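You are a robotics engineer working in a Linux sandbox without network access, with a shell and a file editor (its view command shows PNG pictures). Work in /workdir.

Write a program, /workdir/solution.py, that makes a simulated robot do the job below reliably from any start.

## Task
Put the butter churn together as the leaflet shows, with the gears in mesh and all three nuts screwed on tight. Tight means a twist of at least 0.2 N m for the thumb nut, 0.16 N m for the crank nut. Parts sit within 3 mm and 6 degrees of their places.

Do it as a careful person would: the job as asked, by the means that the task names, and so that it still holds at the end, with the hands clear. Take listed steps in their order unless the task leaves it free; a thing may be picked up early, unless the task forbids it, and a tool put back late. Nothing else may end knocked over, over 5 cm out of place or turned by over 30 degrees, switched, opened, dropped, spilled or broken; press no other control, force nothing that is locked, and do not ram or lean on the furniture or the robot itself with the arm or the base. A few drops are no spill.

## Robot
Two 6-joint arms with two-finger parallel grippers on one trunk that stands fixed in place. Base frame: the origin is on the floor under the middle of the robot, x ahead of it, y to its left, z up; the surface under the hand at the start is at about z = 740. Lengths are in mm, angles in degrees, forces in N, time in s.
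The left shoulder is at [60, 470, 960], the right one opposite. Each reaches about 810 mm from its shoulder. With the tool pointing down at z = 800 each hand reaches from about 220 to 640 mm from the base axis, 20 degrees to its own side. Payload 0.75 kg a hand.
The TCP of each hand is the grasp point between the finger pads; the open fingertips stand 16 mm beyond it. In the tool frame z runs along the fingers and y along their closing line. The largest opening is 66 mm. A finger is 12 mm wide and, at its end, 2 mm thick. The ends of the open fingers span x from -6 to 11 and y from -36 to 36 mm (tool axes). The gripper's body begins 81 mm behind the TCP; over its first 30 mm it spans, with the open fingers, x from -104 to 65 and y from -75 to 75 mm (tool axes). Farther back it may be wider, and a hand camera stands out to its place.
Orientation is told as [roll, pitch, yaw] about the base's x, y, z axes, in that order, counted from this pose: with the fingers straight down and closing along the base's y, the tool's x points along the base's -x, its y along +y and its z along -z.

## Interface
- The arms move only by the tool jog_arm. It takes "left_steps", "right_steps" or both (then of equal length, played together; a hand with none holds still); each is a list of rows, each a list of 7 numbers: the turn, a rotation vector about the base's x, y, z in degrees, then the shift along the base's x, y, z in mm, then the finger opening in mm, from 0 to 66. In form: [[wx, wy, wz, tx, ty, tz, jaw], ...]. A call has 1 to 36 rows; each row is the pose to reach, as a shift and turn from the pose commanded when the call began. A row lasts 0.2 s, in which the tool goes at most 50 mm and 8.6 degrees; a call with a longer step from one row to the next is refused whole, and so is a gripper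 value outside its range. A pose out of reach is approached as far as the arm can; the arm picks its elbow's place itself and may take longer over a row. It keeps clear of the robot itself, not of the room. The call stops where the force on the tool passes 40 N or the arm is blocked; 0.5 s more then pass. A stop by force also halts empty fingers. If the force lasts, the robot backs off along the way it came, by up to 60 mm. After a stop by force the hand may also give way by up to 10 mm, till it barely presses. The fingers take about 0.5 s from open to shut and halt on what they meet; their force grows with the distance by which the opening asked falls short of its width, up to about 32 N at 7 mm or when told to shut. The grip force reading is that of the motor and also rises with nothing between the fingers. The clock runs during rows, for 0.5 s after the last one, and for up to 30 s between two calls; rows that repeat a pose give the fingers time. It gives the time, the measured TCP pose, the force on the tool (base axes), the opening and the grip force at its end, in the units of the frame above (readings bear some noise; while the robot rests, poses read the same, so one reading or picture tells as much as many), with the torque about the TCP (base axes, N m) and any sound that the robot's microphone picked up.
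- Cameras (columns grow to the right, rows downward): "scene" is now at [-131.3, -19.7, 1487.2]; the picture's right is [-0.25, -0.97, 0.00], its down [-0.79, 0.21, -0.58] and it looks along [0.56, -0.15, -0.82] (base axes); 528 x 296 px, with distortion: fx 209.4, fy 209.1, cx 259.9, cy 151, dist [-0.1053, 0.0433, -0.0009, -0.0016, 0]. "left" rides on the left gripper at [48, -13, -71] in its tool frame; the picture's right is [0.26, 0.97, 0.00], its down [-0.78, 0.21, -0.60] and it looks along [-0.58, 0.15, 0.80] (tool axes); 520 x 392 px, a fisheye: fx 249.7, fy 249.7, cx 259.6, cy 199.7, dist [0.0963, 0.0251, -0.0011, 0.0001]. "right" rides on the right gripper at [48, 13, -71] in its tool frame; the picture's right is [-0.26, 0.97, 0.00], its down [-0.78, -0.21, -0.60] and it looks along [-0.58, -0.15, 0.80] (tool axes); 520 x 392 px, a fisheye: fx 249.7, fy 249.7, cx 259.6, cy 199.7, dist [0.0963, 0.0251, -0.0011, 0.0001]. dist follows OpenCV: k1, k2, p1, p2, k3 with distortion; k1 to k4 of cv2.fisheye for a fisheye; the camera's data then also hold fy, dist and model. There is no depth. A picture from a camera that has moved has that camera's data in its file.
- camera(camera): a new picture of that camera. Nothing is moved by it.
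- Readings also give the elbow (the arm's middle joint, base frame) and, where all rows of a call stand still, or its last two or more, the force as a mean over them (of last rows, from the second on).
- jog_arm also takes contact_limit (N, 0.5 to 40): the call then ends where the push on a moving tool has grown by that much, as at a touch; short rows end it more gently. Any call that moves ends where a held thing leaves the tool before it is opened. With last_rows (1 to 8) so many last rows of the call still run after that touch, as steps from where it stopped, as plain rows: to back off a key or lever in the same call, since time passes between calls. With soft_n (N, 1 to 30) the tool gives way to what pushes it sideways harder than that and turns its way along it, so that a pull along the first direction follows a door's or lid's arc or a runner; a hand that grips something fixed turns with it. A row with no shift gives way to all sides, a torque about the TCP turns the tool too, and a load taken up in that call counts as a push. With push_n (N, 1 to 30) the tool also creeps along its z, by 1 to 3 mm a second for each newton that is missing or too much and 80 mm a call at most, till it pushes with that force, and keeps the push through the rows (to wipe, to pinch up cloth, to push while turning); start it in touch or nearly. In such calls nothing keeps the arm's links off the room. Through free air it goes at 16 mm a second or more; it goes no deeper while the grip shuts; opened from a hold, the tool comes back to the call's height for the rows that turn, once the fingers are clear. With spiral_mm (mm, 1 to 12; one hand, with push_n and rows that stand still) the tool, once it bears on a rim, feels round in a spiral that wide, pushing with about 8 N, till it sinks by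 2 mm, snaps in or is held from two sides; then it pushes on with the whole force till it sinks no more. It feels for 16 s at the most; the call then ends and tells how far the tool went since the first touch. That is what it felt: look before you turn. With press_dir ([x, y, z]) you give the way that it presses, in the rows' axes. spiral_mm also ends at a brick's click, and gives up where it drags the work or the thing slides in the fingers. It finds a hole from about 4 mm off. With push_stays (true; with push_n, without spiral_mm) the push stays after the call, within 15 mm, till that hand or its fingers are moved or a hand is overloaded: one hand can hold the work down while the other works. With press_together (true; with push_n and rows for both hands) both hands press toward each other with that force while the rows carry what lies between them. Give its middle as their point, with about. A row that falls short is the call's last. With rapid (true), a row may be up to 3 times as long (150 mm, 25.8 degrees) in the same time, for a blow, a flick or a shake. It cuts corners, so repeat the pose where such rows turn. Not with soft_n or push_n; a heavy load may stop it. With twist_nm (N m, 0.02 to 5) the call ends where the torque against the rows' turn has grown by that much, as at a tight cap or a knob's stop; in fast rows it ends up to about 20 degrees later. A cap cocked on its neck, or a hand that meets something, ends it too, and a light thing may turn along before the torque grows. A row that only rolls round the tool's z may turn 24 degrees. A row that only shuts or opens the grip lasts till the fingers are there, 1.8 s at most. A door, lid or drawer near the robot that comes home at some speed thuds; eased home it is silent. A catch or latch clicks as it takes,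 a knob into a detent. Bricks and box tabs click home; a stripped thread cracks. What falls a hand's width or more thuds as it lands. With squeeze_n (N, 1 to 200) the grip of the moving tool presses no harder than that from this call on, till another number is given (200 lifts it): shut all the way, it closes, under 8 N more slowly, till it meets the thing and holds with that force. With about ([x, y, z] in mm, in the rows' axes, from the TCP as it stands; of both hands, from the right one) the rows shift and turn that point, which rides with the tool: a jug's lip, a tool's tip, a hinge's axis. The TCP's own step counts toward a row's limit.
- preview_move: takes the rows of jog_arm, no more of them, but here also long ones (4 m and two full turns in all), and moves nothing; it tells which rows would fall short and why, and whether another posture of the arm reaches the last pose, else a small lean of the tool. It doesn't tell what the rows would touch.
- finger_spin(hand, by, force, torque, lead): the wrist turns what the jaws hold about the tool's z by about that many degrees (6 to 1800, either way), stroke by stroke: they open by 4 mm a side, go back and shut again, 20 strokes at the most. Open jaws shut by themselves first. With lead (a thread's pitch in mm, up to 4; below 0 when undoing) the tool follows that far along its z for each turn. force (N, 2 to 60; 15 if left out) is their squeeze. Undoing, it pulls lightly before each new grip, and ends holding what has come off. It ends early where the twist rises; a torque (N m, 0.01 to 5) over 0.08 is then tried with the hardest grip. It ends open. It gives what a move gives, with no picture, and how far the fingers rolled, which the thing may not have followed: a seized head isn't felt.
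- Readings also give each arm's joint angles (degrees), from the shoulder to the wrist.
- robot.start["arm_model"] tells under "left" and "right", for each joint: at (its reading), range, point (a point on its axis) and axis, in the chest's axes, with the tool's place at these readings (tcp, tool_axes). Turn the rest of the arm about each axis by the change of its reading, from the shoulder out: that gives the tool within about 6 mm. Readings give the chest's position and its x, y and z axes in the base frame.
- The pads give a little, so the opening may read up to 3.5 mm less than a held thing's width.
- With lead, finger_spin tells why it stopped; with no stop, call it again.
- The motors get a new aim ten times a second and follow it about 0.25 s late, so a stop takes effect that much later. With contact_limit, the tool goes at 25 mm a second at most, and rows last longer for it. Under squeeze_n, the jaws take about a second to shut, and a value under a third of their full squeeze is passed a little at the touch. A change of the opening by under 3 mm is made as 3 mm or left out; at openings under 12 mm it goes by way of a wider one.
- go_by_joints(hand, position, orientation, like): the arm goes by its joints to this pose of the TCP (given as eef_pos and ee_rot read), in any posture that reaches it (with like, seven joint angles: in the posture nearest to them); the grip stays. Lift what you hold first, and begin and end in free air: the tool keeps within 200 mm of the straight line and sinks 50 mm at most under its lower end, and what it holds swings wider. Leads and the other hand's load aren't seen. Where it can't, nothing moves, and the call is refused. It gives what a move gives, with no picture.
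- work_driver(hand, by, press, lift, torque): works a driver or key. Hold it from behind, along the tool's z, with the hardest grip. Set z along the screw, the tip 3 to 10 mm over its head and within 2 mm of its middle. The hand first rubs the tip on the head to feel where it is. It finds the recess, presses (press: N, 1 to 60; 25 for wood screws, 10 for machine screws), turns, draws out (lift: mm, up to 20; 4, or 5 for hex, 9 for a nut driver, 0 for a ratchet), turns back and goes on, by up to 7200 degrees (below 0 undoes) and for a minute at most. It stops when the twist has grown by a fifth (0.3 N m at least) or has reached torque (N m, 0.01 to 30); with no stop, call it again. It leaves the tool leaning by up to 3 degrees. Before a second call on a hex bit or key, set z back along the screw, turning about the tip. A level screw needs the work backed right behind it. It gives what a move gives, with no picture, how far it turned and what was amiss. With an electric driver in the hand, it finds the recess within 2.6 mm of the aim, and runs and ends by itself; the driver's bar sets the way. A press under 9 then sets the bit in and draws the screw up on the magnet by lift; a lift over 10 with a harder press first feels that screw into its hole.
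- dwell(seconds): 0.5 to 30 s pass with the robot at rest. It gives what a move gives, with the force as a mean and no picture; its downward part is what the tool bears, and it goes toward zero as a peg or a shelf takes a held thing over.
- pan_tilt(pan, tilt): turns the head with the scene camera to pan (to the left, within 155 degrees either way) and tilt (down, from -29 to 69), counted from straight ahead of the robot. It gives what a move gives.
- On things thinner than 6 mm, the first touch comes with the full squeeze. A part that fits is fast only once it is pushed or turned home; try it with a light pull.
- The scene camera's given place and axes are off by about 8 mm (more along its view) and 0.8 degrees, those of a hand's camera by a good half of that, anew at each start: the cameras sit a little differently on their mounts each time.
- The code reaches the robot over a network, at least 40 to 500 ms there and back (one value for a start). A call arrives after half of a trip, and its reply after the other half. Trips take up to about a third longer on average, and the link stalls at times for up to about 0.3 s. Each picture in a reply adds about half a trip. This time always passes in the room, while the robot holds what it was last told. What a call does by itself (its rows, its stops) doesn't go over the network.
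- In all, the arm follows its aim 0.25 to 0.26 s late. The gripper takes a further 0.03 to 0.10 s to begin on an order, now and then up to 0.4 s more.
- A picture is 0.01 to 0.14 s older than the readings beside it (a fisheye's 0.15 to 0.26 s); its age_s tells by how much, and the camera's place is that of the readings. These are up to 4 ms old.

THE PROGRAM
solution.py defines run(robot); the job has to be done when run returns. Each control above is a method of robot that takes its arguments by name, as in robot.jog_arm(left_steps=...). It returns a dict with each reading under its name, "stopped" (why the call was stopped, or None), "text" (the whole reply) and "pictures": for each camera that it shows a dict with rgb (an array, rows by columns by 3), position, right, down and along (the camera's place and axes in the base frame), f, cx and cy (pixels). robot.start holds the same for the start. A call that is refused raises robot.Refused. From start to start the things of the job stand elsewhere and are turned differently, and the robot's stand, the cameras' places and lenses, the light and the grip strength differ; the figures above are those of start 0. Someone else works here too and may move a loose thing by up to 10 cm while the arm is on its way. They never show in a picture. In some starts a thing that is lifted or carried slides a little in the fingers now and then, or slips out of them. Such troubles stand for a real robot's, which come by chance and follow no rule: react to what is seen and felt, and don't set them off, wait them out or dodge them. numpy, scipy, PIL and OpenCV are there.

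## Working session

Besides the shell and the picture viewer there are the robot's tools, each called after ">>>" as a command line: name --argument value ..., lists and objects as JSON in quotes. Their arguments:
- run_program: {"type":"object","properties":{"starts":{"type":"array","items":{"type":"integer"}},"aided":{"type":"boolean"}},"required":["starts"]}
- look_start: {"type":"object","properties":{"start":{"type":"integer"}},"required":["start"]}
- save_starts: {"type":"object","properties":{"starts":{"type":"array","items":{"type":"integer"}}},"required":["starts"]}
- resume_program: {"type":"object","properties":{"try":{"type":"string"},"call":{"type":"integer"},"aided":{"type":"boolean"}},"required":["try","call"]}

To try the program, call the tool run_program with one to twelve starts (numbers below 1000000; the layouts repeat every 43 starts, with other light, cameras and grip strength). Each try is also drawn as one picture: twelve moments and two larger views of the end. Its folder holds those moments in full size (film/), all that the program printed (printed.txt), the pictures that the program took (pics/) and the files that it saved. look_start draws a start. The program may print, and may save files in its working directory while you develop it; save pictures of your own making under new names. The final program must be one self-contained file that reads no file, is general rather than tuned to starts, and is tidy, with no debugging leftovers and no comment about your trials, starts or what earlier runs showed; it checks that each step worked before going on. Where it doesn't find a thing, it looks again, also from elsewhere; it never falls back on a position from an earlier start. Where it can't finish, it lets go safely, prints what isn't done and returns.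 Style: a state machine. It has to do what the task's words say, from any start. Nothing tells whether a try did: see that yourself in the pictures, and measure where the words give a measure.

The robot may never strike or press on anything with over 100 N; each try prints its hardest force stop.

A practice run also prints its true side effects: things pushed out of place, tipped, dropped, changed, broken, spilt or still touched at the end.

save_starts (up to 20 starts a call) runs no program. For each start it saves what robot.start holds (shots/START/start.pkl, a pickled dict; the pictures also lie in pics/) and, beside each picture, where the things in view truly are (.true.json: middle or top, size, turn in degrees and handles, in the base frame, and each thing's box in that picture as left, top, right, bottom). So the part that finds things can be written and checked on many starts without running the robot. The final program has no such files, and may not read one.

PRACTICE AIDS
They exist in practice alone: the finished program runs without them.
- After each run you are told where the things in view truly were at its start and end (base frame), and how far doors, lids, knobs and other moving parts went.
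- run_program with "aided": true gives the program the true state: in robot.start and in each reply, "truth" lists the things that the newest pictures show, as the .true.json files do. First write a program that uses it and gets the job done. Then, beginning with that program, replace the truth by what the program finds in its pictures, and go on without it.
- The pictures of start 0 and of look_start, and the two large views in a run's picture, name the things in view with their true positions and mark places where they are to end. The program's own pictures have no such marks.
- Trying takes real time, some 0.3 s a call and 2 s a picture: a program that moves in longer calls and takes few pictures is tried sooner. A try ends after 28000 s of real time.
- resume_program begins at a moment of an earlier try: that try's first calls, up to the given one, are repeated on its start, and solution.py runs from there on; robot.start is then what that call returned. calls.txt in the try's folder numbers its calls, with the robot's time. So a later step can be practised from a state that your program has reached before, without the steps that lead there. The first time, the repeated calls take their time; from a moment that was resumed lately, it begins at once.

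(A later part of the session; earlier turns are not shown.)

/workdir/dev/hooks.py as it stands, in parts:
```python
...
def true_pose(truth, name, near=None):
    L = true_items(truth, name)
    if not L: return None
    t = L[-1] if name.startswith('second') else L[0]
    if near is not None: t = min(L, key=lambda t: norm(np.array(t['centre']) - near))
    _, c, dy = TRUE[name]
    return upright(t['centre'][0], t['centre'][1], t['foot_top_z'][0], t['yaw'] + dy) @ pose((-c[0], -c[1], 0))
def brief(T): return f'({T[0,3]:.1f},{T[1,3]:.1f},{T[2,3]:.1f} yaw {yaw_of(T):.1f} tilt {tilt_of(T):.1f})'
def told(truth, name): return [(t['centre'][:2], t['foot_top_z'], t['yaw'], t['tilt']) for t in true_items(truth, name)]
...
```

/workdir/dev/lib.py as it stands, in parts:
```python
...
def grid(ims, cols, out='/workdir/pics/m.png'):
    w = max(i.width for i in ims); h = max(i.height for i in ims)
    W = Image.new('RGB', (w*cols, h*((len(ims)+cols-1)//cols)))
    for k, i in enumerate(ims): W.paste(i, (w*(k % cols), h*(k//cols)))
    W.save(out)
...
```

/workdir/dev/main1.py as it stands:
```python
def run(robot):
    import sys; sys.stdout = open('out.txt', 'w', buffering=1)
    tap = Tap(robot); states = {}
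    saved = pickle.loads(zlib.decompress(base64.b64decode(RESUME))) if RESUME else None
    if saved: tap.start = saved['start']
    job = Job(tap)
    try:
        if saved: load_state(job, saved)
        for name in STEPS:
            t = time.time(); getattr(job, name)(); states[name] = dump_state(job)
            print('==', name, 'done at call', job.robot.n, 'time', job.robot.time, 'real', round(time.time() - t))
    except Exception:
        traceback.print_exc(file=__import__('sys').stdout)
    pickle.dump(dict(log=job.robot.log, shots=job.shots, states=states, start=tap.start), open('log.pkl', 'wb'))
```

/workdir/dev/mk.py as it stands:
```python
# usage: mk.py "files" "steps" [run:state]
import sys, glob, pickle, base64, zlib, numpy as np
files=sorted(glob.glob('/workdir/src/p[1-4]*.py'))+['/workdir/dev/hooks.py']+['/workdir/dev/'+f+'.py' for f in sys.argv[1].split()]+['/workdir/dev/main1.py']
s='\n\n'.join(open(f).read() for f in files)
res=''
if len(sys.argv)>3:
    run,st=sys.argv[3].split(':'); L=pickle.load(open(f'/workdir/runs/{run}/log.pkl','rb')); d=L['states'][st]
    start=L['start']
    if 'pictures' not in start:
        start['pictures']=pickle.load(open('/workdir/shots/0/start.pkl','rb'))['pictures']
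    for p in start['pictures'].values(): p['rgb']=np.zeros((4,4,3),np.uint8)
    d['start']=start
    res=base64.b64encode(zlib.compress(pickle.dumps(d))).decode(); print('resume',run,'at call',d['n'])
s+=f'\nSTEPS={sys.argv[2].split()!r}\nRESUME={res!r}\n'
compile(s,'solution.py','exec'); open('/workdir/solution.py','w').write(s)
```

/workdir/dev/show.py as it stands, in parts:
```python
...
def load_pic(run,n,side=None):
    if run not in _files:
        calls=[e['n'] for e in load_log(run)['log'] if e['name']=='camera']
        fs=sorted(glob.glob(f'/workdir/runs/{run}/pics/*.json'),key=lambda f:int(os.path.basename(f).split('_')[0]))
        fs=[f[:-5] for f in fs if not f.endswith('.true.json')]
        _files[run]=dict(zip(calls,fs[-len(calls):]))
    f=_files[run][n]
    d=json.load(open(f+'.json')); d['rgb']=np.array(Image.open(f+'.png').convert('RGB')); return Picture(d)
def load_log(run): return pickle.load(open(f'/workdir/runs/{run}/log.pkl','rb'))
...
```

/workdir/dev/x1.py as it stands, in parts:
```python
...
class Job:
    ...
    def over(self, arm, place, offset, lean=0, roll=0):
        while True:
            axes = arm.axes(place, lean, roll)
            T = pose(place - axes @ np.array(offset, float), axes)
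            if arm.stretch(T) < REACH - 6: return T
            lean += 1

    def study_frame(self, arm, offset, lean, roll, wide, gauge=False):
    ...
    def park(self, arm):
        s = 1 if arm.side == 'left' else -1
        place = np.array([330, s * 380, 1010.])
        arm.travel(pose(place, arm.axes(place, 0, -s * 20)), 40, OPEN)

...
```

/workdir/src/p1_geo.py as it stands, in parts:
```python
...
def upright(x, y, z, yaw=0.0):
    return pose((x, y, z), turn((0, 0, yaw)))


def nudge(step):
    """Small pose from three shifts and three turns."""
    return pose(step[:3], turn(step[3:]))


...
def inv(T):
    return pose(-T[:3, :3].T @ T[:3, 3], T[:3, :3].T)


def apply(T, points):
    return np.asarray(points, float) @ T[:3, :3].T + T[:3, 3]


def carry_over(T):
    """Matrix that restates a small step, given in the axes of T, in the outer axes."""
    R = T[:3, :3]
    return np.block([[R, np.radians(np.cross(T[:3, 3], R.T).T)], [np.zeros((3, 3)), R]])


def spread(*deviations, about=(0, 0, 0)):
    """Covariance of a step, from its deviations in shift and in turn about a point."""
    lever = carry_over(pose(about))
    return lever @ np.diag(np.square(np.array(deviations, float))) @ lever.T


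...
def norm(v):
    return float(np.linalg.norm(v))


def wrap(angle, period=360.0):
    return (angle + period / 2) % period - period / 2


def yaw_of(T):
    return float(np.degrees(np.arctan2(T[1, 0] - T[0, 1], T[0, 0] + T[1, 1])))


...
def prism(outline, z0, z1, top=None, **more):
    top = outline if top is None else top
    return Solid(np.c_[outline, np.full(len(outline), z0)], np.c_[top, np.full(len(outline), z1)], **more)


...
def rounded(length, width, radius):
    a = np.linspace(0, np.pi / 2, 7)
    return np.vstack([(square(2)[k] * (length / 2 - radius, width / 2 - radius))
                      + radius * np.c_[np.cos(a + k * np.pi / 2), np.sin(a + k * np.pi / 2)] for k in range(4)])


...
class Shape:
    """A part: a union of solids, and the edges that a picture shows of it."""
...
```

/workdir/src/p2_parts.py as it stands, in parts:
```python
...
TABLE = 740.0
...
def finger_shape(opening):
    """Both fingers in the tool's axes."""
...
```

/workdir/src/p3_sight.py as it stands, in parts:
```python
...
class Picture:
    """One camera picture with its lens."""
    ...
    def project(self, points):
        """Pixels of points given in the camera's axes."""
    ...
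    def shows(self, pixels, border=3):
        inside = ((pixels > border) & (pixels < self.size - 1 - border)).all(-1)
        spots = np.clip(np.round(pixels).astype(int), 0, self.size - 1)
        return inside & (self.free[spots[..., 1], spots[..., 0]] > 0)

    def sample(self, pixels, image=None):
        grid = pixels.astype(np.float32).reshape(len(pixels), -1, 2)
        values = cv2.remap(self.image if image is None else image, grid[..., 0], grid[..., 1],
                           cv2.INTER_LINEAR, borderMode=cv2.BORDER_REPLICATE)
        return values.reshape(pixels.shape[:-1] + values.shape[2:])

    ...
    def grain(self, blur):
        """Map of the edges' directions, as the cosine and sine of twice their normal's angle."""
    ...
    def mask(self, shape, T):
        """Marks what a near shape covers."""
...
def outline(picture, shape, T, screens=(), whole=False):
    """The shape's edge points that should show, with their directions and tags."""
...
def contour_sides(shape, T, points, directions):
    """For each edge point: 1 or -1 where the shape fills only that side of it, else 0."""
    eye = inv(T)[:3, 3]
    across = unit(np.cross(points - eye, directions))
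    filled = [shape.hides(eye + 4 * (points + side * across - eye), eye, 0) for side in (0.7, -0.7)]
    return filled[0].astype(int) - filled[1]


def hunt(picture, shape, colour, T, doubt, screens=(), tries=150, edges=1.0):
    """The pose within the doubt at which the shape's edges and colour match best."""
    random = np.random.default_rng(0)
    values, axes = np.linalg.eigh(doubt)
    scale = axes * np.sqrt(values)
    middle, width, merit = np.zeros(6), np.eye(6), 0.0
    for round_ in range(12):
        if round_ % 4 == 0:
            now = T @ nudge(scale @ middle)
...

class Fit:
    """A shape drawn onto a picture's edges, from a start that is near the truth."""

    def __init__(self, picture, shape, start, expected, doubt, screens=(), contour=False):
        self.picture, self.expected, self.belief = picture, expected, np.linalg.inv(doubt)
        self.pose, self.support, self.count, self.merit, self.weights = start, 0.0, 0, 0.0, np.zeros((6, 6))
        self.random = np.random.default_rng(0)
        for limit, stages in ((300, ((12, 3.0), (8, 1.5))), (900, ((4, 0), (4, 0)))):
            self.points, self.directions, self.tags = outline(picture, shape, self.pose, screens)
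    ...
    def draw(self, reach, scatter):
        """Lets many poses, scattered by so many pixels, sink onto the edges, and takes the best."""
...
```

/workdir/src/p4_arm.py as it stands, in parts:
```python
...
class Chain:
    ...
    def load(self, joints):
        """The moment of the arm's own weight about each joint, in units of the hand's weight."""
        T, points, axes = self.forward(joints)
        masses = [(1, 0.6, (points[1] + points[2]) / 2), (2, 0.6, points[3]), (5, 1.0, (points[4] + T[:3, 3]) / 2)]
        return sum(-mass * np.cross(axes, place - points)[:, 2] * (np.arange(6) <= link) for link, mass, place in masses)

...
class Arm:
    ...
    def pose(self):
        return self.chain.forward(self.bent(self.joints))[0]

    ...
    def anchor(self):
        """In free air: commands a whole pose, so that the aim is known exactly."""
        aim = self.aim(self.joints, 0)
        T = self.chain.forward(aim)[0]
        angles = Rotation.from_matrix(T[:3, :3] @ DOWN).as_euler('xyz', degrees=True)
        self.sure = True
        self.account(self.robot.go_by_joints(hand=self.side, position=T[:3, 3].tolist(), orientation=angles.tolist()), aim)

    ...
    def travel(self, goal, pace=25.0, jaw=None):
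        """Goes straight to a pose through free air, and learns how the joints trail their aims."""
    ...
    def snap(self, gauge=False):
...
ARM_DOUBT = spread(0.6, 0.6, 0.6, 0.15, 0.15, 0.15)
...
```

View /workdir/start0/pics/000_scene.png

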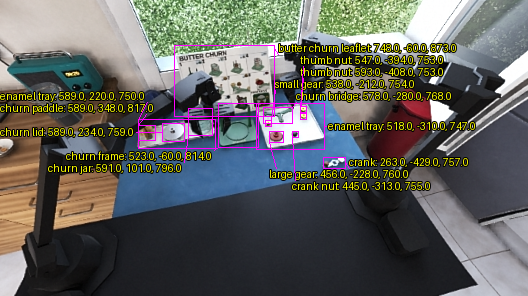

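```bash
cd /workdir/dev; python3 - <<'E'
from lib import *
seen={}
for s in range(20):
    for f in glob.glob(f'/workdir/shots/{s}/**/*.true.json',recursive=True):
        for t in json.load(open(f))['things']:
            if not any(w in t['name'] for w in ('churn ','gear','nut','crank','tray')) or 'leaflet' in t['name']: seen.setdefault(t['name'],set()).add((tuple(int(v) for v in t['centre']),tuple(int(v) for v in t.get('size',[]))))
for k,v in seen.items(): print(k,sorted(v)[:5])
E
cd ..; python3 - <<'E'
s=open('src/p3_sight.py').read()
a=s.index("def hunt("); b=s.index("class Fit:")
new='''def sketch(picture, shape, T, screens, count):
    """A sample of the shape's edge points, with their directions and contour sides."""
    points, directions, _ = outline(picture, shape, T, screens, whole=True)
    chosen = np.random.default_rng(0).permutation(len(points))[:count]
    points, directions = points[chosen], directions[chosen]
    return points, directions, contour_sides(shape, T, points, directions)


def likeness(picture, pixels, normals, sides, colour, blur, edges=1.0):
    """For each point: how well the picture shows an edge there, with the colour on its filled side."""
    field = picture.sample(pixels, picture.grain(blur))
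    nx, ny = normals[..., 0], normals[..., 1]
    match = edges * (field[..., 0] * (nx * nx - ny * ny) + field[..., 1] * 2 * nx * ny) * np.sqrt(blur)
    if colour:
        tint, gap = picture.tint(colour, blur), (1 + blur) * normals
        ahead, behind = picture.sample(pixels + gap, tint), picture.sample(pixels - gap, tint)
        match = match + 1.5 * sides * (ahead - behind) + 0.15 * (sides == 0) * (ahead + behind)
    return match * picture.shows(pixels)


def hunt(picture, shape, colour, T, doubt, screens=(), tries=150, edges=1.0):
    """The pose within the doubt at which the shape's edges and colour match best."""
    random = np.random.default_rng(0)
    values, axes = np.linalg.eigh(doubt)
    scale = axes * np.sqrt(values)
    middle, width, merit = np.zeros(6), np.eye(6), 0.0
    for round_ in range(12):
        if round_ % 4 == 0:
            points, directions, sides = sketch(picture, shape, T @ nudge(scale @ middle), screens, 160)
            if len(points) < 8:
                return T, 0.0
        draws = middle + random.standard_normal((tries, 6)) @ width.T
        draws[0] = middle
        steps = draws @ scale.T
        turns = T[:3, :3] @ Rotation.from_rotvec(steps[:, 3:], degrees=True).as_matrix()
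        placed = points @ turns.transpose(0, 2, 1) + apply(T, steps[:, :3])[:, None]
        pixels, normals = picture.normals(placed, directions @ turns.transpose(0, 2, 1))
        scatter = np.sqrt(np.mean(((pixels - pixels[0]) * normals).sum(-1) ** 2))
        blur = min((1, 2, 4, 8), key=lambda b: abs(np.log(b * 3 / (scatter + 0.1))))
        merits = likeness(picture, pixels, normals, sides, colour, blur, edges).mean(1) - 0.003 * (draws ** 2).sum(1)
        elite = draws[np.argsort(-merits)[:max(10, tries // 12)]]
        width = np.linalg.cholesky(0.45 * width @ width.T + 0.55 * np.cov(elite.T))
        middle, merit = elite.mean(0), float(merits.max())
    return T @ nudge(scale @ middle), merit


def sweep(picture, shape, colour, spots, height, yaws, count=4):
    """The likeliest poses of an upright shape among these spots and yaws, in the base frame."""
    view, best = inv(picture.camera), np.full((len(spots), 2), -1.0)
    cells = np.unique(spots // 120, axis=0, return_inverse=True)[1].ravel()
    for cell, yaw in itertools.product(np.unique(cells), yaws):
        members = np.flatnonzero(cells == cell)
        middle = spots[members].mean(0)
        T = view @ upright(*middle, height, yaw)
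        points, directions, sides = sketch(picture, shape, T, (), 90)
        placed = apply(T, points)
        normals = picture.normals(placed, directions @ T[:3, :3].T)[1]
        pixels = picture.project(placed + ((spots[members] - middle) @ view[:3, :2].T)[:, None])
        merits = likeness(picture, pixels, normals, sides, colour, 2).mean(1)
        better = merits > best[members, 0]
        best[members[better]] = np.c_[merits, np.full(len(merits), yaw)][better]
    found = []
    while len(found) < count and len(best) and best[:, 0].max() > 0.05:
        k = best[:, 0].argmax()
        found.append((best[k, 0], upright(*spots[k], height, best[k, 1])))
        best[np.linalg.norm(spots - spots[k], axis=1) < 14, 0] = -1
    return found


'''
open('src/p3_sight.py','w').write(s[:a]+new+s[b:])
E
cat > dev/s1.py <<'E'
class Job(Job):
    def gather(self):
        frame = self.parts['frame']
        for arm in (self.left, self.right): arm.anchor(); self.park(arm)
        self.robot.pan_tilt(pan=0, tilt=48)
        p = Picture(self.robot.camera(camera='scene')['pictures']['scene']); p.camera = p.told
        self.shots.append(dict(n=self.robot.n, side='scene', camera=p.camera, fits=[], truth=self.robot.truth))
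        frame.pose = true_pose(self.robot.truth, 'frame'); print('true frame', brief(frame.pose))
        spots = np.mgrid[250:700:8, -300:300:8].reshape(2, -1).T.astype(float)
        found = sweep(p, frame.shape, green, spots, TABLE, np.arange(-180, 180, 15))
        print([(round(m, 2), brief(T)) for m, T in found])
        frame.pose = upright(*found[0][1][:2, 3], TABLE, wrap(yaw_of(found[0][1]), 180))
        self.marks = [np.array([*frame.pose[:2, 3], yaw_of(frame.pose)])]
        for arm, s in ((self.left, 1), (self.right, -1)):
            self.study_frame(arm, (-50, 0, 230), 10, 0, 5, True)
            self.study_frame(arm, (-20, 0, 200), 35, s * 25, 2, True)
            self.study_frame(arm, (-30, 0, 170), 30, -s * 20, 1.5, True)
            for x, y in ((600, 200), (570, 400), (460, 285), (315, 350), (330, 120)):
                arm.travel(self.over(arm, np.array([x, s * y, TABLE]), (-15, 0, 260)), 40); self.snap(arm)
            self.park(arm)
        print(self.left.errors, self.right.errors, self.marks, [round(s[2].misfit) for s in self.sightings], told(self.robot.truth, 'frame'))
E
python3 dev/mk.py "x1 s1" "gather"
```

```text
butter churn leaflet [((748, -60, 873), (420, 193, 265)), ((748, -10, 873), (420, 193, 265)), ((748, 40, 873), (420, 193, 265)), ((750, -61, 873), (420, 193, 265))]
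tablet dish [((490, 795, 910), (90, 88, 20)), ((490, 845, 910), (90, 88, 20)), ((490, 895, 910), (90, 88, 20))]
coffee jug [((627, 600, 975), (129, 90, 150)), ((627, 650, 975), (129, 90, 150)), ((627, 700, 975), (129, 90, 150))]
right buffet top drawer [((575, 800, 776), ()), ((575, 850, 776), ()), ((575, 900, 776), ())]
radio volume knob [((749, 588, 956), ()), ((749, 638, 956), ()), ((749, 688, 956), ())]
radio tuning knob [((749, 641, 956), ())]
```

>>> run_program --starts '[43,1,3,7,15,8]' --aided true

```text
start 43: the program ran to its end; ended at 69 s after 40 calls; force stops 0; side effects: none; picture: runs/024_start43/film.png
truly, at the start (base frame, mm): churn frame middle [523.0, -60.0, 814.0], turned -90.0 degrees; churn jar middle [591.0, 101.0, 796.0], turned -90.0 degrees; churn paddle middle [589.0, 348.0, 817.0], turned -90.0 degrees; churn lid middle [589.0, 234.0, 759.0], turned -90.0 degrees; churn bridge middle [578.0, -280.0, 768.0], turned -90.0 degrees; small gear middle [538.0, -212.0, 754.0], turned -90.0 degrees; large gear middle [456.0, -228.0, 760.0], turned -90.0 degrees; crank middle [263.0, -429.0, 757.0], turned 99.0 degrees; thumb nut middle [593.0, -408.0, 753.0], turned -90.0 degrees; thumb nut middle [547.0, -394.0, 753.0], turned 178.0 degrees; crank nut middle [445.0, -313.0, 755.0], turned 26.0 degrees; enamel tray middle [518.0, -310.0, 747.0], turned -90.0 degrees; enamel tray middle [589.0, 220.0, 750.0], turned -90.0 degrees; butter churn leaflet middle [748.0, -60.0, 873.0], turned -90.0 degrees
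truly, at the end (base frame, mm): churn frame middle [523.0, -60.0, 814.0], turned -90.0 degrees; churn jar middle [591.0, 101.0, 796.0], turned -90.0 degrees; churn paddle middle [589.0, 348.0, 817.0], turned -90.0 degrees; churn lid middle [589.0, 234.0, 759.0], turned -90.0 degrees; churn bridge middle [578.0, -280.0, 768.0], turned -90.0 degrees; small gear middle [538.0, -212.0, 754.0], turned -90.0 degrees; large gear middle [456.0, -228.0, 760.0], turned -90.0 degrees; crank middle [263.0, -429.0, 757.0], turned 99.0 degrees; thumb nut middle [593.0, -408.0, 753.0], turned -90.0 degrees; thumb nut middle [547.0, -394.0, 753.0], turned 178.0 degrees; crank nut middle [445.0, -313.0, 755.0], turned 26.0 degrees; enamel tray middle [518.0, -310.0, 747.0], turned -90.0 degrees; coffee jug middle [627.0, 600.0, 975.0], turned 0.0 degrees; enamel tray middle [589.0, 220.0, 750.0], turned -90.0 degrees; radio tuning knob middle [749.0, 541.0, 956.0], turned to 0.0 degrees (shut 0.0, open 270.0)
truly, parts that move: radio tuning knob turns from 0 (shut) to 270 (open) degrees: 0 at the start, 0 to 0 on the way, 0 at the end; radio volume knob turns from 0 (shut) to 270 (open) degrees: 0 at the start, 0 to 0 on the way, 0 at the end

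start 1: the program ran to its end; ended at 69 s after 40 calls; force stops 0; side effects: none; picture: runs/024_start1/film.png
truly, at the start (base frame, mm): churn frame middle [523.0, 40.0, 814.0], turned -90.0 degrees; churn jar middle [574.0, 249.0, 796.0], turned -93.0 degrees; churn paddle middle [542.0, 495.0, 817.0], turned -16.0 degrees; churn lid middle [579.0, 382.0, 759.0], turned -93.0 degrees; churn bridge middle [578.0, -180.0, 768.0], turned -90.0 degrees; small gear middle [538.0, -112.0, 754.0], turned -90.0 degrees; large gear middle [456.0, -128.0, 760.0], turned -90.0 degrees; crank middle [295.0, -279.0, 757.0], turned -155.0 degrees; thumb nut middle [619.0, -298.0, 753.0], turned 31.0 degrees; thumb nut middle [569.0, -300.0, 753.0], turned -85.0 degrees; crank nut middle [501.0, -221.0, 755.0], turned -45.0 degrees; tablet dish middle [490.0, 895.0, 910.0], turned 180.0 degrees; coffee jug middle [627.0, 700.0, 975.0], turned 0.0 degrees; enamel tray middle [518.0, -210.0, 747.0], turned -90.0 degrees; right buffet top drawer middle [575.0, 900.0, 776.0], slid to 0.0 (shut 0.0, open 290.0); radio volume knob middle [749.0, 688.0, 956.0], turned to 0.0 degrees (shut 0.0, open 270.0)
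truly, at the end (base frame, mm): churn frame middle [523.0, 40.0, 814.0], turned -90.0 degrees; churn jar middle [574.0, 249.0, 796.0], turned -93.0 degrees; churn paddle middle [542.0, 495.0, 817.0], turned -16.0 degrees; churn lid middle [579.0, 382.0, 759.0], turned -93.0 degrees; churn bridge middle [578.0, -180.0, 768.0], turned -90.0 degrees; small gear middle [538.0, -112.0, 754.0], turned -90.0 degrees; large gear middle [456.0, -128.0, 760.0], turned -90.0 degrees; crank middle [295.0, -279.0, 757.0], turned -155.0 degrees; thumb nut middle [619.0, -298.0, 753.0], turned 31.0 degrees; thumb nut middle [569.0, -300.0, 753.0], turned -85.0 degrees; crank nut middle [501.0, -221.0, 755.0], turned -45.0 degrees; enamel tray middle [578.0, 368.0, 750.0], turned -93.0 degrees; enamel tray middle [518.0, -210.0, 747.0], turned -90.0 degrees; coffee jug middle [627.0, 700.0, 975.0], turned 0.0 degrees
truly, parts that move: right buffet top drawer slides from 0 (shut) to 290 (open) mm: 0 at the start, 0 to 0 on the way, 0 at the end; radio volume knob turns from 0 (shut) to 270 (open) degrees: 0 at the start, 0 to 0 on the way, 0 at the end; radio tuning knob turns from 0 (shut) to 270 (open) degrees: 0 at the start, 0 to 0 on the way, 0 at the end

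start 3: the program ran to its end; ended at 67 s after 40 calls; force stops 0; side effects: none; picture: runs/024_start3/film.png
truly, at the start (base frame, mm): churn frame middle [523.0, 90.0, 814.0], turned -90.0 degrees; churn jar middle [591.0, 251.0, 796.0], turned -90.0 degrees; churn paddle middle [544.0, 533.0, 817.0], turned -136.0 degrees; churn lid middle [589.0, 384.0, 759.0], turned -90.0 degrees; churn bridge middle [578.0, -130.0, 768.0], turned -90.0 degrees; small gear middle [538.0, -62.0, 754.0], turned -90.0 degrees; large gear middle [456.0, -78.0, 760.0], turned -90.0 degrees; crank middle [433.0, -208.0, 763.0], turned -90.0 degrees; thumb nut middle [510.0, -310.0, 747.0], turned 169.0 degrees; thumb nut middle [551.0, -240.0, 753.0], turned -176.0 degrees; crank nut middle [492.0, -252.0, 755.0], turned 68.0 degrees; enamel tray middle [518.0, -160.0, 747.0], turned -90.0 degrees
truly, at the end (base frame, mm): churn frame middle [523.0, 90.0, 814.0], turned -90.0 degrees; churn jar middle [591.0, 251.0, 796.0], turned -90.0 degrees; churn paddle middle [544.0, 533.0, 817.0], turned -136.0 degrees; churn lid middle [589.0, 384.0, 759.0], turned -90.0 degrees; churn bridge middle [578.0, -130.0, 768.0], turned -90.0 degrees; small gear middle [538.0, -62.0, 754.0], turned -90.0 degrees; large gear middle [456.0, -78.0, 760.0], turned -90.0 degrees; crank middle [433.0, -208.0, 763.0], turned -90.0 degrees; thumb nut middle [510.0, -310.0, 747.0], turned 169.0 degrees; thumb nut middle [551.0, -240.0, 753.0], turned -176.0 degrees; crank nut middle [492.0, -252.0, 755.0], turned 68.0 degrees; enamel tray middle [589.0, 370.0, 750.0], turned -90.0 degrees; enamel tray middle [518.0, -160.0, 747.0], turned -90.0 degrees
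truly, parts that move: radio tuning knob turns from 0 (shut) to 270 (open) degrees: 0 at the start, 0 to 0 on the way, 0 at the end; radio volume knob turns from 0 (shut) to 270 (open) degrees: 0 at the start, 0 to 0 on the way, 0 at the end

start 7: the program ran to its end; ended at 78 s after 40 calls; force stops 0; side effects: none; picture: runs/024_start7/film.png
truly, at the start (base frame, mm): churn frame middle [523.0, 40.0, 814.0], turned -90.0 degrees; churn jar middle [591.0, 201.0, 796.0], turned -90.0 degrees; churn paddle middle [589.0, 448.0, 817.0], turned -90.0 degrees; churn lid middle [589.0, 334.0, 759.0], turned -90.0 degrees; churn bridge middle [578.0, -180.0, 768.0], turned -90.0 degrees; small gear middle [538.0, -112.0, 754.0], turned -90.0 degrees; large gear middle [456.0, -128.0, 760.0], turned -90.0 degrees; crank middle [433.0, -258.0, 763.0], turned -90.0 degrees; thumb nut middle [597.0, -316.0, 753.0], turned 20.0 degrees; thumb nut middle [480.0, -287.0, 753.0], turned -98.0 degrees; crank nut middle [498.0, -230.0, 755.0], turned -90.0 degrees; tablet dish middle [490.0, 895.0, 910.0], turned 180.0 degrees; coffee jug middle [627.0, 700.0, 975.0], turned 0.0 degrees; right buffet top drawer middle [575.0, 900.0, 776.0], slid to 0.0 (shut 0.0, open 290.0); radio volume knob middle [749.0, 688.0, 956.0], turned to 0.0 degrees (shut 0.0, open 270.0); radio tuning knob middle [749.0, 641.0, 956.0], turned to 0.0 degrees (shut 0.0, open 270.0)
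truly, at the end (base frame, mm): churn frame middle [523.0, 40.0, 814.0], turned -90.0 degrees; churn jar middle [591.0, 201.0, 796.0], turned -90.0 degrees; churn paddle middle [589.0, 448.0, 817.0], turned -90.0 degrees; churn lid middle [589.0, 334.0, 759.0], turned -90.0 degrees; churn bridge middle [578.0, -180.0, 768.0], turned -90.0 degrees; small gear middle [538.0, -112.0, 754.0], turned -90.0 degrees; large gear middle [456.0, -128.0, 760.0], turned -90.0 degrees; crank middle [433.0, -258.0, 763.0], turned -90.0 degrees; thumb nut middle [597.0, -316.0, 753.0], turned 20.0 degrees; thumb nut middle [480.0, -287.0, 753.0], turned -98.0 degrees; crank nut middle [498.0, -230.0, 755.0], turned -90.0 degrees; enamel tray middle [518.0, -210.0, 747.0], turned -90.0 degrees; enamel tray middle [589.0, 320.0, 750.0], turned -90.0 degrees; coffee jug middle [627.0, 700.0, 975.0], turned 0.0 degrees
truly, parts that move: right buffet top drawer slides from 0 (shut) to 290 (open) mm: 0 at the start, 0 to 0 on the way, 0 at the end; radio volume knob turns from 0 (shut) to 270 (open) degrees: 0 at the start, 0 to 0 on the way, 0 at the end; radio tuning knob turns from 0 (shut) to 270 (open) degrees: 0 at the start, 0 to 0 on the way, 0 at the end

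start 15: the program ran to its end; ended at 70 s after 40 calls; force stops 0; side effects: none; picture: runs/024_start15/film.png
truly, at the start (base frame, mm): churn frame middle [523.0, -60.0, 814.0], turned -90.0 degrees; churn jar middle [562.0, 147.0, 796.0], turned -92.0 degrees; churn paddle middle [568.0, 394.0, 817.0], turned -92.0 degrees; churn lid middle [564.0, 280.0, 759.0], turned -92.0 degrees; churn bridge middle [578.0, -280.0, 768.0], turned -90.0 degrees; small gear middle [455.0, -292.0, 754.0], turned 158.0 degrees; large gear middle [456.0, -228.0, 760.0], turned -90.0 degrees; crank middle [294.0, -324.0, 757.0], turned 64.0 degrees; thumb nut middle [647.0, -459.0, 747.0], turned 2.0 degrees; thumb nut middle [456.0, -350.0, 753.0], turned -171.0 degrees; crank nut middle [494.0, -395.0, 755.0], turned -74.0 degrees; enamel tray middle [518.0, -310.0, 747.0], turned -90.0 degrees; enamel tray middle [564.0, 266.0, 750.0], turned -92.0 degrees
truly, at the end (base frame, mm): churn frame middle [523.0, -60.0, 814.0], turned -90.0 degrees; churn jar middle [562.0, 147.0, 796.0], turned -92.0 degrees; churn paddle middle [568.0, 394.0, 817.0], turned -92.0 degrees; churn lid middle [564.0, 280.0, 759.0], turned -92.0 degrees; churn bridge middle [578.0, -280.0, 768.0], turned -90.0 degrees; small gear middle [455.0, -292.0, 754.0], turned 158.0 degrees; large gear middle [456.0, -228.0, 760.0], turned -90.0 degrees; crank middle [294.0, -324.0, 757.0], turned 64.0 degrees; thumb nut middle [647.0, -459.0, 747.0], turned 2.0 degrees; thumb nut middle [456.0, -350.0, 753.0], turned -171.0 degrees; crank nut middle [494.0, -395.0, 755.0], turned -74.0 degrees; enamel tray middle [518.0, -310.0, 747.0], turned -90.0 degrees; coffee jug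 middle [627.0, 600.0, 975.0], turned 0.0 degrees; enamel tray middle [564.0, 266.0, 750.0], turned -92.0 degrees; tablet dish middle [490.0, 795.0, 910.0], turned 180.0 degrees; radio tuning knob middle [749.0, 541.0, 956.0], turned to 0.0 degrees (shut 0.0, open 270.0)
truly, parts that move: radio tuning knob turns from 0 (shut) to 270 (open) degrees: 0 at the start, 0 to 0 on the way, 0 at the end; radio volume knob turns from 0 (shut) to 270 (open) degrees: 0 at the start, 0 to 0 on the way, 0 at the end

start 8: the program ran to its end; ended at 65 s after 40 calls; force stops 0; side effects: none; picture: runs/024_start8/film.png
truly, at the start (base frame, mm): churn frame middle [523.0, -10.0, 814.0], turned -90.0 degrees; churn jar middle [591.0, 151.0, 796.0], turned -90.0 degrees; churn paddle middle [543.0, 430.0, 817.0], turned -133.0 degrees; churn lid middle [589.0, 284.0, 759.0], turned -90.0 degrees; churn bridge middle [578.0, -230.0, 768.0], turned -90.0 degrees; small gear middle [538.0, -162.0, 754.0], turned -90.0 degrees; large gear middle [456.0, -178.0, 760.0], turned -90.0 degrees; crank middle [342.0, -318.0, 757.0], turned 173.0 degrees; thumb nut middle [593.0, -358.0, 753.0], turned -90.0 degrees; thumb nut middle [504.0, -338.0, 753.0], turned 17.0 degrees; crank nut middle [480.0, -288.0, 755.0], turned -66.0 degrees; tablet dish middle [490.0, 845.0, 910.0], turned 180.0 degrees; coffee jug middle [627.0, 650.0, 975.0], turned 0.0 degrees; enamel tray middle [518.0, -260.0, 747.0], turned -90.0 degrees; right buffet top drawer middle [575.0, 850.0, 776.0], slid to 0.0 (shut 0.0, open 290.0); radio volume knob middle [749.0, 638.0, 956.0], turned to 0.0 degrees (shut 0.0, open 270.0)
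truly, at the end (base frame, mm): churn frame middle [523.0, -10.0, 814.0], turned -90.0 degrees; churn jar middle [591.0, 151.0, 796.0], turned -90.0 degrees; churn paddle middle [543.0, 430.0, 817.0], turned -133.0 degrees; churn lid middle [589.0, 284.0, 759.0], turned -90.0 degrees; churn bridge middle [578.0, -230.0, 768.0], turned -90.0 degrees; small gear middle [538.0, -162.0, 754.0], turned -90.0 degrees; large gear middle [456.0, -178.0, 760.0], turned -90.0 degrees; crank middle [342.0, -318.0, 757.0], turned 173.0 degrees; thumb nut middle [593.0, -358.0, 753.0], turned -90.0 degrees; thumb nut middle [504.0, -338.0, 753.0], turned 17.0 degrees; crank nut middle [480.0, -288.0, 755.0], turned -66.0 degrees; enamel tray middle [518.0, -260.0, 747.0], turned -90.0 degrees; enamel tray middle [589.0, 270.0, 750.0], turned -90.0 degrees; coffee jug middle [627.0, 650.0, 975.0], turned 0.0 degrees
truly, parts that move: right buffet top drawer slides from 0 (shut) to 290 (open) mm: 0 at the start, 0 to 0 on the way, 0 at the end; radio volume knob turns from 0 (shut) to 270 (open) degrees: 0 at the start, 0 to 0 on the way, 0 at the end; radio tuning knob turns from 0 (shut) to 270 (open) degrees: 0 at the start, 0 to 0 on the way, 0 at the end
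```

```bash
cd /workdir; for d in runs/024*; do echo $d; cut -c1-170 $d/out.txt | sed 's/mount.*//'; done
```

```text
runs/024_start1
true frame (522.3,40.0,740.0 yaw 0.0 tilt 0.0)
[(np.float64(1.04), '(522.0,44.0,740.0 yaw 0.0 tilt 0.0)'), (np.float64(0.92), '(506.0,44.0,740.0 yaw 0.0 tilt 0.0)'), (np.float64(0.91), '(538.0,44.0,740.0 yaw 0.0 tilt 
8 left frame 0.71 739 (516.7,34.8,737.4 yaw -1.6 tilt 1.8) 
10 left frame 0.75 666 (529.7,43.7,741.6 yaw -1.6 tilt 1.0) 
12 left frame 0.74 674 (527.3,45.9,740.2 yaw -0.3 tilt 0.1) 
25 right frame 0.69 739 (522.9,16.4,727.8 yaw 2.8 tilt 4.8) 
27 right frame 0.67 646 (535.3,51.6,741.3 yaw 0.8 tilt 0.2) 
29 right frame 0.67 724 (533.4,49.4,740.1 yaw 0.5 tilt 0.2) 
[-0.45  0.03 -0.35 -1.79  0.07  1.55 -0.42  0.  ] [ 0.02  0.09 -0.55  1.76 -3.34  2.97 -0.45 -0.01] [array([532.73,  48.48,   0.4 ])] [2, 1, 0, 1, 1, 0] [([523.0, 40.0], 
== gather done at call 40 time 69.2 real 53
runs/024_start15
true frame (522.3,-60.0,740.0 yaw 0.0 tilt 0.0)
[(np.float64(0.78), '(514.0,-60.0,740.0 yaw 0.0 tilt 0.0)'), (np.float64(0.7), '(498.0,-60.0,740.0 yaw 0.0 tilt 0.0)'), (np.float64(0.67), '(530.0,-60.0,740.0 yaw 0.0 til
8 left frame 0.69 740 (538.3,-48.9,734.5 yaw -3.3 tilt 5.9) 
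10 left frame 0.66 666 (509.6,-80.4,740.0 yaw -2.4 tilt 0.2) 
12 left frame 0.67 703 (507.2,-78.2,740.7 yaw -2.3 tilt 0.1) 
25 right frame 0.73 740 (521.1,-47.1,733.3 yaw -1.4 tilt 3.9) 
27 right frame 0.76 697 (523.3,-58.1,740.3 yaw 0.2 tilt 0.6) 
29 right frame 0.75 695 (523.5,-63.4,742.2 yaw 0.1 tilt 0.2) 
[-1.61 -0.38 -0.07  5.2  -0.25  2.33 -0.09  0.05] [ 0.9  -1.66  1.36 -3.42  0.79 -0.56 -0.05 -0.23] [array([524.79, -65.83,  -0.02])] [1, 2, 1, 18, 4, 12] [([523.0, -60.0
== gather done at call 40 time 70.3 real 48
runs/024_start3
true frame (522.3,90.0,740.0 yaw 0.0 tilt 0.0)
[(np.float64(1.03), '(530.0,100.0,740.0 yaw 0.0 tilt 0.0)'), (np.float64(0.97), '(546.0,100.0,740.0 yaw 0.0 tilt 0.0)'), (np.float64(0.85), '(514.0,100.0,740.0 yaw 0.0 ti
8 left frame 0.78 739 (524.9,97.2,735.0 yaw -1.0 tilt 1.7) 
10 left frame 0.77 661 (525.9,83.7,741.8 yaw -0.6 tilt 0.2) 
12 left frame 0.77 673 (522.9,86.0,740.8 yaw -0.7 tilt 0.1) 
25 right frame 0.73 739 (530.2,91.9,731.4 yaw -0.6 tilt 0.3) 
27 right frame 0.78 739 (529.2,93.2,741.6 yaw 0.8 tilt 0.4) 
29 right frame 0.69 703 (529.3,93.7,742.0 yaw 0.4 tilt 0.1) 
[-0.96 -0.24 -0.03  1.25 -0.66  0.48 -0.6  -0.13] [-0.25 -0.4  -0.46  0.31  0.64 -1.17 -0.22  0.15] [array([530.84,  92.9 ,   0.54])] [1, 0, 1, 5, 4, 5] [([523.0, 90.0], 
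== gather done at call 40 time 66.7 real 52
runs/024_start43
true frame (522.3,-60.0,740.0 yaw 0.0 tilt 0.0)
[(np.float64(0.68), '(546.0,-68.0,740.0 yaw 0.0 tilt 0.0)'), (np.float64(0.63), '(530.0,-68.0,740.0 yaw -180.0 tilt 0.0)'), (np.float64(0.56), '(562.0,-68.0,740.0 yaw -18
8 left frame 0.74 739 (520.0,-75.5,743.5 yaw -1.7 tilt 2.2) 
10 left frame 0.79 739 (520.8,-56.0,742.0 yaw -1.1 tilt 0.9) 
12 left frame 0.77 690 (521.7,-54.6,740.9 yaw 0.7 tilt 0.1) 
25 right frame 0.59 713 (515.0,-55.9,730.6 yaw -5.8 tilt 5.1) 
27 right frame 0.62 673 (520.0,-49.4,739.7 yaw 0.8 tilt 0.6) 
29 right frame 0.67 697 (520.8,-53.4,740.8 yaw 1.0 tilt 0.1) 
[ 0.44  0.14 -0.4  -2.12  2.25  2.9  -0.74  0.02] [ 2.12 -1.85  1.9  -3.94 -1.14 -5.09  0.23 -0.14] [array([520.45, -57.77,   0.92])] [2, 1, 1, 10, 4, 10] [([523.0, -60.0
== gather done at call 40 time 68.9 real 55
runs/024_start7
true frame (522.3,40.0,740.0 yaw 0.0 tilt 0.0)
[(np.float64(1.11), '(530.0,44.0,740.0 yaw 0.0 tilt 0.0)'), (np.float64(1.04), '(546.0,44.0,740.0 yaw 0.0 tilt 0.0)'), (np.float64(0.98), '(514.0,36.0,740.0 yaw 0.0 tilt 
8 left frame 0.84 739 (539.0,48.1,728.7 yaw 1.2 tilt 2.5) 
10 left frame 0.71 669 (520.9,28.8,743.2 yaw 0.8 tilt 1.5) 
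12 left frame 0.74 678 (513.2,32.3,741.8 yaw -1.6 tilt 0.1) 
25 right frame 0.8 738 (513.9,45.3,740.7 yaw 3.9 tilt 1.1) 
27 right frame 0.77 725 (519.3,45.6,740.2 yaw 0.3 tilt 0.5) 
29 right frame 0.8 693 (523.2,40.2,740.1 yaw 0.1 tilt 0.1) 
[-1.   -1.21  0.72  2.83  0.54 -2.29 -0.13 -0.08] [ 0.52  0.31 -0.24 -1.84 -0.14  4.18 -0.11  0.03] [array([524.14,  39.35,   0.05])] [3, 10, 4, 6, 3, 1] [([523.0, 40.0],
== gather done at call 40 time 77.6 real 56
runs/024_start8
true frame (522.3,-10.0,740.0 yaw 0.0 tilt 0.0)
[(np.float64(0.98), '(506.0,-12.0,740.0 yaw 0.0 tilt 0.0)'), (np.float64(0.87), '(522.0,-12.0,740.0 yaw 0.0 tilt 0.0)'), (np.float64(0.85), '(490.0,-12.0,740.0 yaw 0.0 ti
8 left frame 0.83 740 (532.1,-27.2,736.6 yaw -2.7 tilt 2.3) 
10 left frame 0.75 709 (517.1,-12.3,744.6 yaw -2.2 tilt 0.9) 
12 left frame 0.74 698 (513.6,-10.0,738.5 yaw -1.5 tilt 0.4) 
25 right frame 0.76 712 (517.8,-12.2,740.9 yaw 2.8 tilt 0.7) 
27 right frame 0.78 690 (514.0,0.8,740.7 yaw -0.2 tilt 1.3) 
29 right frame 0.82 690 (524.8,-0.3,737.9 yaw 0.3 tilt 0.2) 
[-0.61 -1.98  2.    0.13  2.11  2.48 -0.41  0.09] [ 1.05  0.39 -0.84 -1.03 -0.11  3.08 -0.77  0.  ] [array([521.88,  -4.03,   0.27])] [10, 6, 8, 2, 4, 1] [([523.0, -10.0]
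== gather done at call 40 time 65.2 real 47
```

```bash
cd /workdir/dev; rm -f ../pics/m.png; python3 - <<'E'
from show import *
run='024_start3'; L=load_log(run); print([(s['n'],s['side']) for s in L['shots']])
ims=[]
for s in L['shots']:
    if s['side']!='scene' and not s['fits']:
        p=load_pic(run,s['n']); ims.append(Image.fromarray(p.rgb).rotate(180).resize((390,294)))
grid(ims,4)
E
```

```text
[(6, 'scene'), (8, 'left'), (10, 'left'), (12, 'left'), (14, 'left'), (16, 'left'), (18, 'left'), (20, 'left'), (22, 'left'), (25, 'right'), (27, 'right'), (29, 'right'), (31, 'right'), (33, 'right'), (35, 'right'), (37, 'right'), (39, 'right')]
```

View /workdir/pics/m.png

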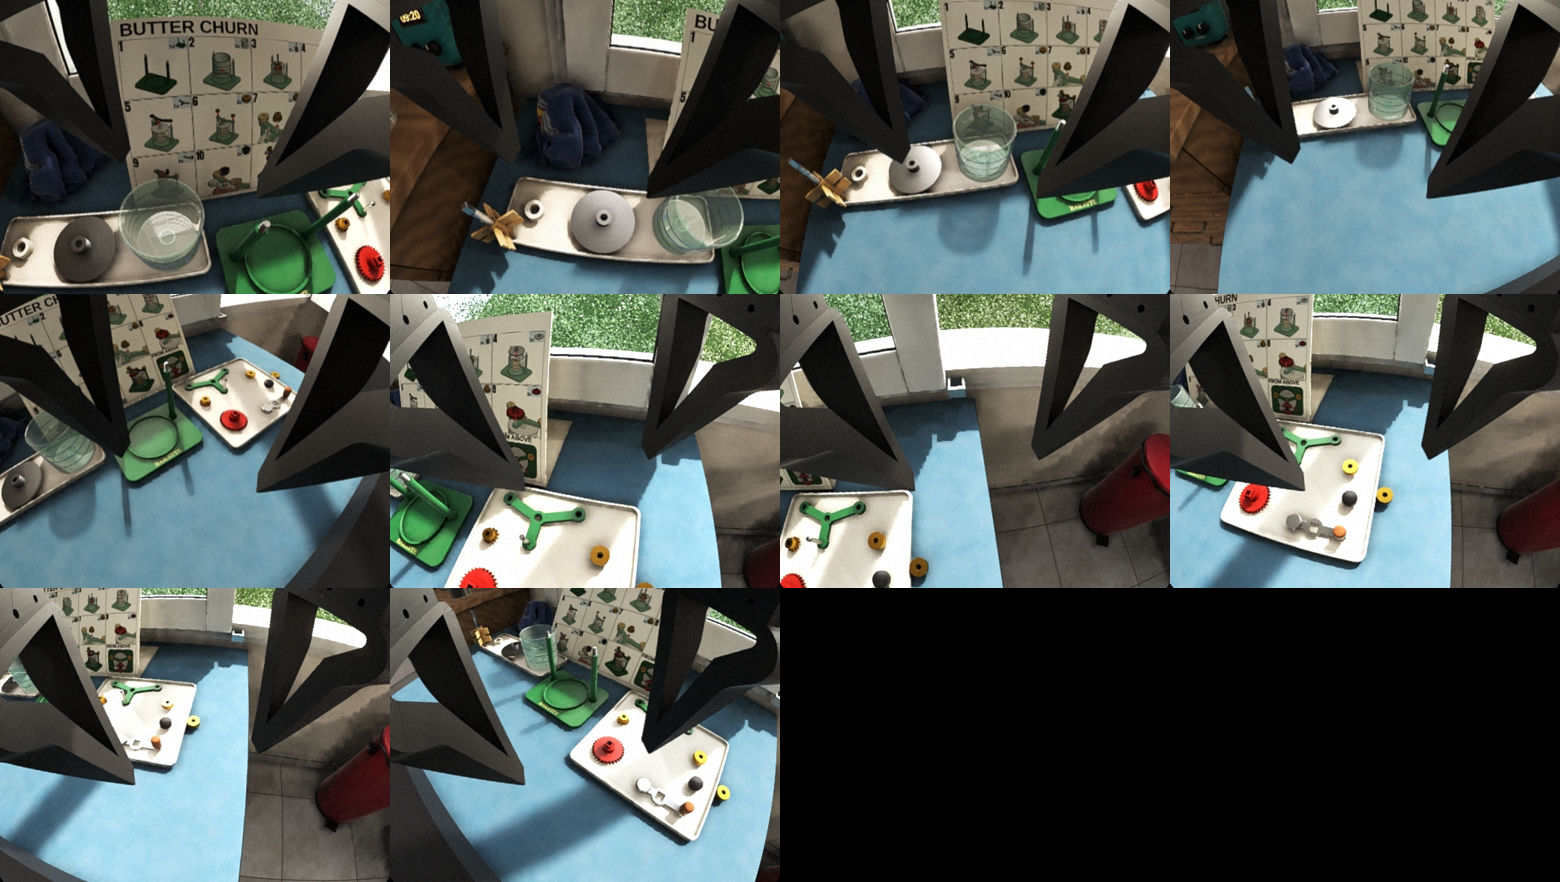

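```bash
cd /workdir/dev; rm -f ../pics/m.png; cat > d1.py <<'E'
from show import *
exec(open('hooks.py').read())
def survey_pics(run, side=None, all_=False):
    L=load_log(run); out=[]
    for s in L['shots']:
        if s['side']!='scene' and (all_ or not s['fits']) and side in (None,s['side']):
            p=load_pic(run,s['n']); p.mask(finger_shape(s['opening']),inv(s['mount'])); p.camera=s['camera']; p.n=s['n']; p.side=s['side']; p.truth=s['truth']; out.append(p)
    return out
def all_truth(run):
    T={}
    for s in load_log(run)['shots']:
        for t in s['truth'] or []: T[(t['name'],tuple(np.round(t['centre'][:2])))]=t
    return list(T.values())
def measure(p,shape,colour,expected,doubt,camera=ARM_DOUBT,search=True):
    T=inv(p.camera)@expected; lever=carry_over(inv(T)); doubt=doubt+lever@camera@lever.T
    start=hunt(p,shape,colour,T,doubt)[0] if search else T
    return Fit(p,shape,start,T,doubt)
E
python3 - <<'E'
from d1 import *
def tray(l,w,h,r,t,fl): return Shape([prism(rounded(l-2*fl,w-2*fl,r-fl),0,h,top=rounded(l,w,r),hole=prism(rounded(l-2*t-2*fl,w-2*t-2*fl,r-t-fl),6,h,top=rounded(l-2*t,w-2*t,r-t),smooth=True),smooth=True,tag='tray')],3.0)
ims=[]
for run,n,c,dim in (('024_start3',35,(518,-160),(245,270,14)),('024_start3',16,(589,370),(118,355,20)),('024_start7',31,(518,-210),(245,270,14))):
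    p=[q for q in survey_pics(run) if q.n==n][0]
    f=measure(p,tray(*dim,18,4,0),None,upright(*c,740),spread(6,6,1,.3,.3,2)); print(f.support,brief(p.camera@f.pose),{t:(round(float(f.matched[f.tags==t].mean()),2)) for t in set(f.tags)})
    uv=f.pixels; m=uv[np.argmax(uv[:,0]*.2-uv[:,1])]
    ims+= [draw(p,[(uv,'magenta')],5,(*(m-50),*(m+50))),draw(p,[],5,(*(m-50),*(m+50)))]
grid(ims[::2]+ims[1::2],3)
E
```

```text
0.782608695652174 (516.7,-163.8,740.9 yaw 0.4 tilt 0.1) {np.str_('tray side'): 0.5, np.str_('tray hole top'): 0.95, np.str_('tray top'): 0.76, np.str_('tray foot'): 0.9, np.str_('tray hole foot'): 0.62}
0.6902654867256637 (590.1,365.3,735.9 yaw -0.6 tilt 0.2) {np.str_('tray side'): 0.64, np.str_('tray hole top'): 0.76, np.str_('tray top'): 0.91, np.str_('tray foot'): 0.4, np.str_('tray hole foot'): 0.43}
0.7597173144876325 (518.7,-213.5,737.9 yaw 0.1 tilt 0.2) {np.str_('tray hole top'): 1.0, np.str_('tray top'): 0.98, np.str_('tray hole foot'): 0.3}
```

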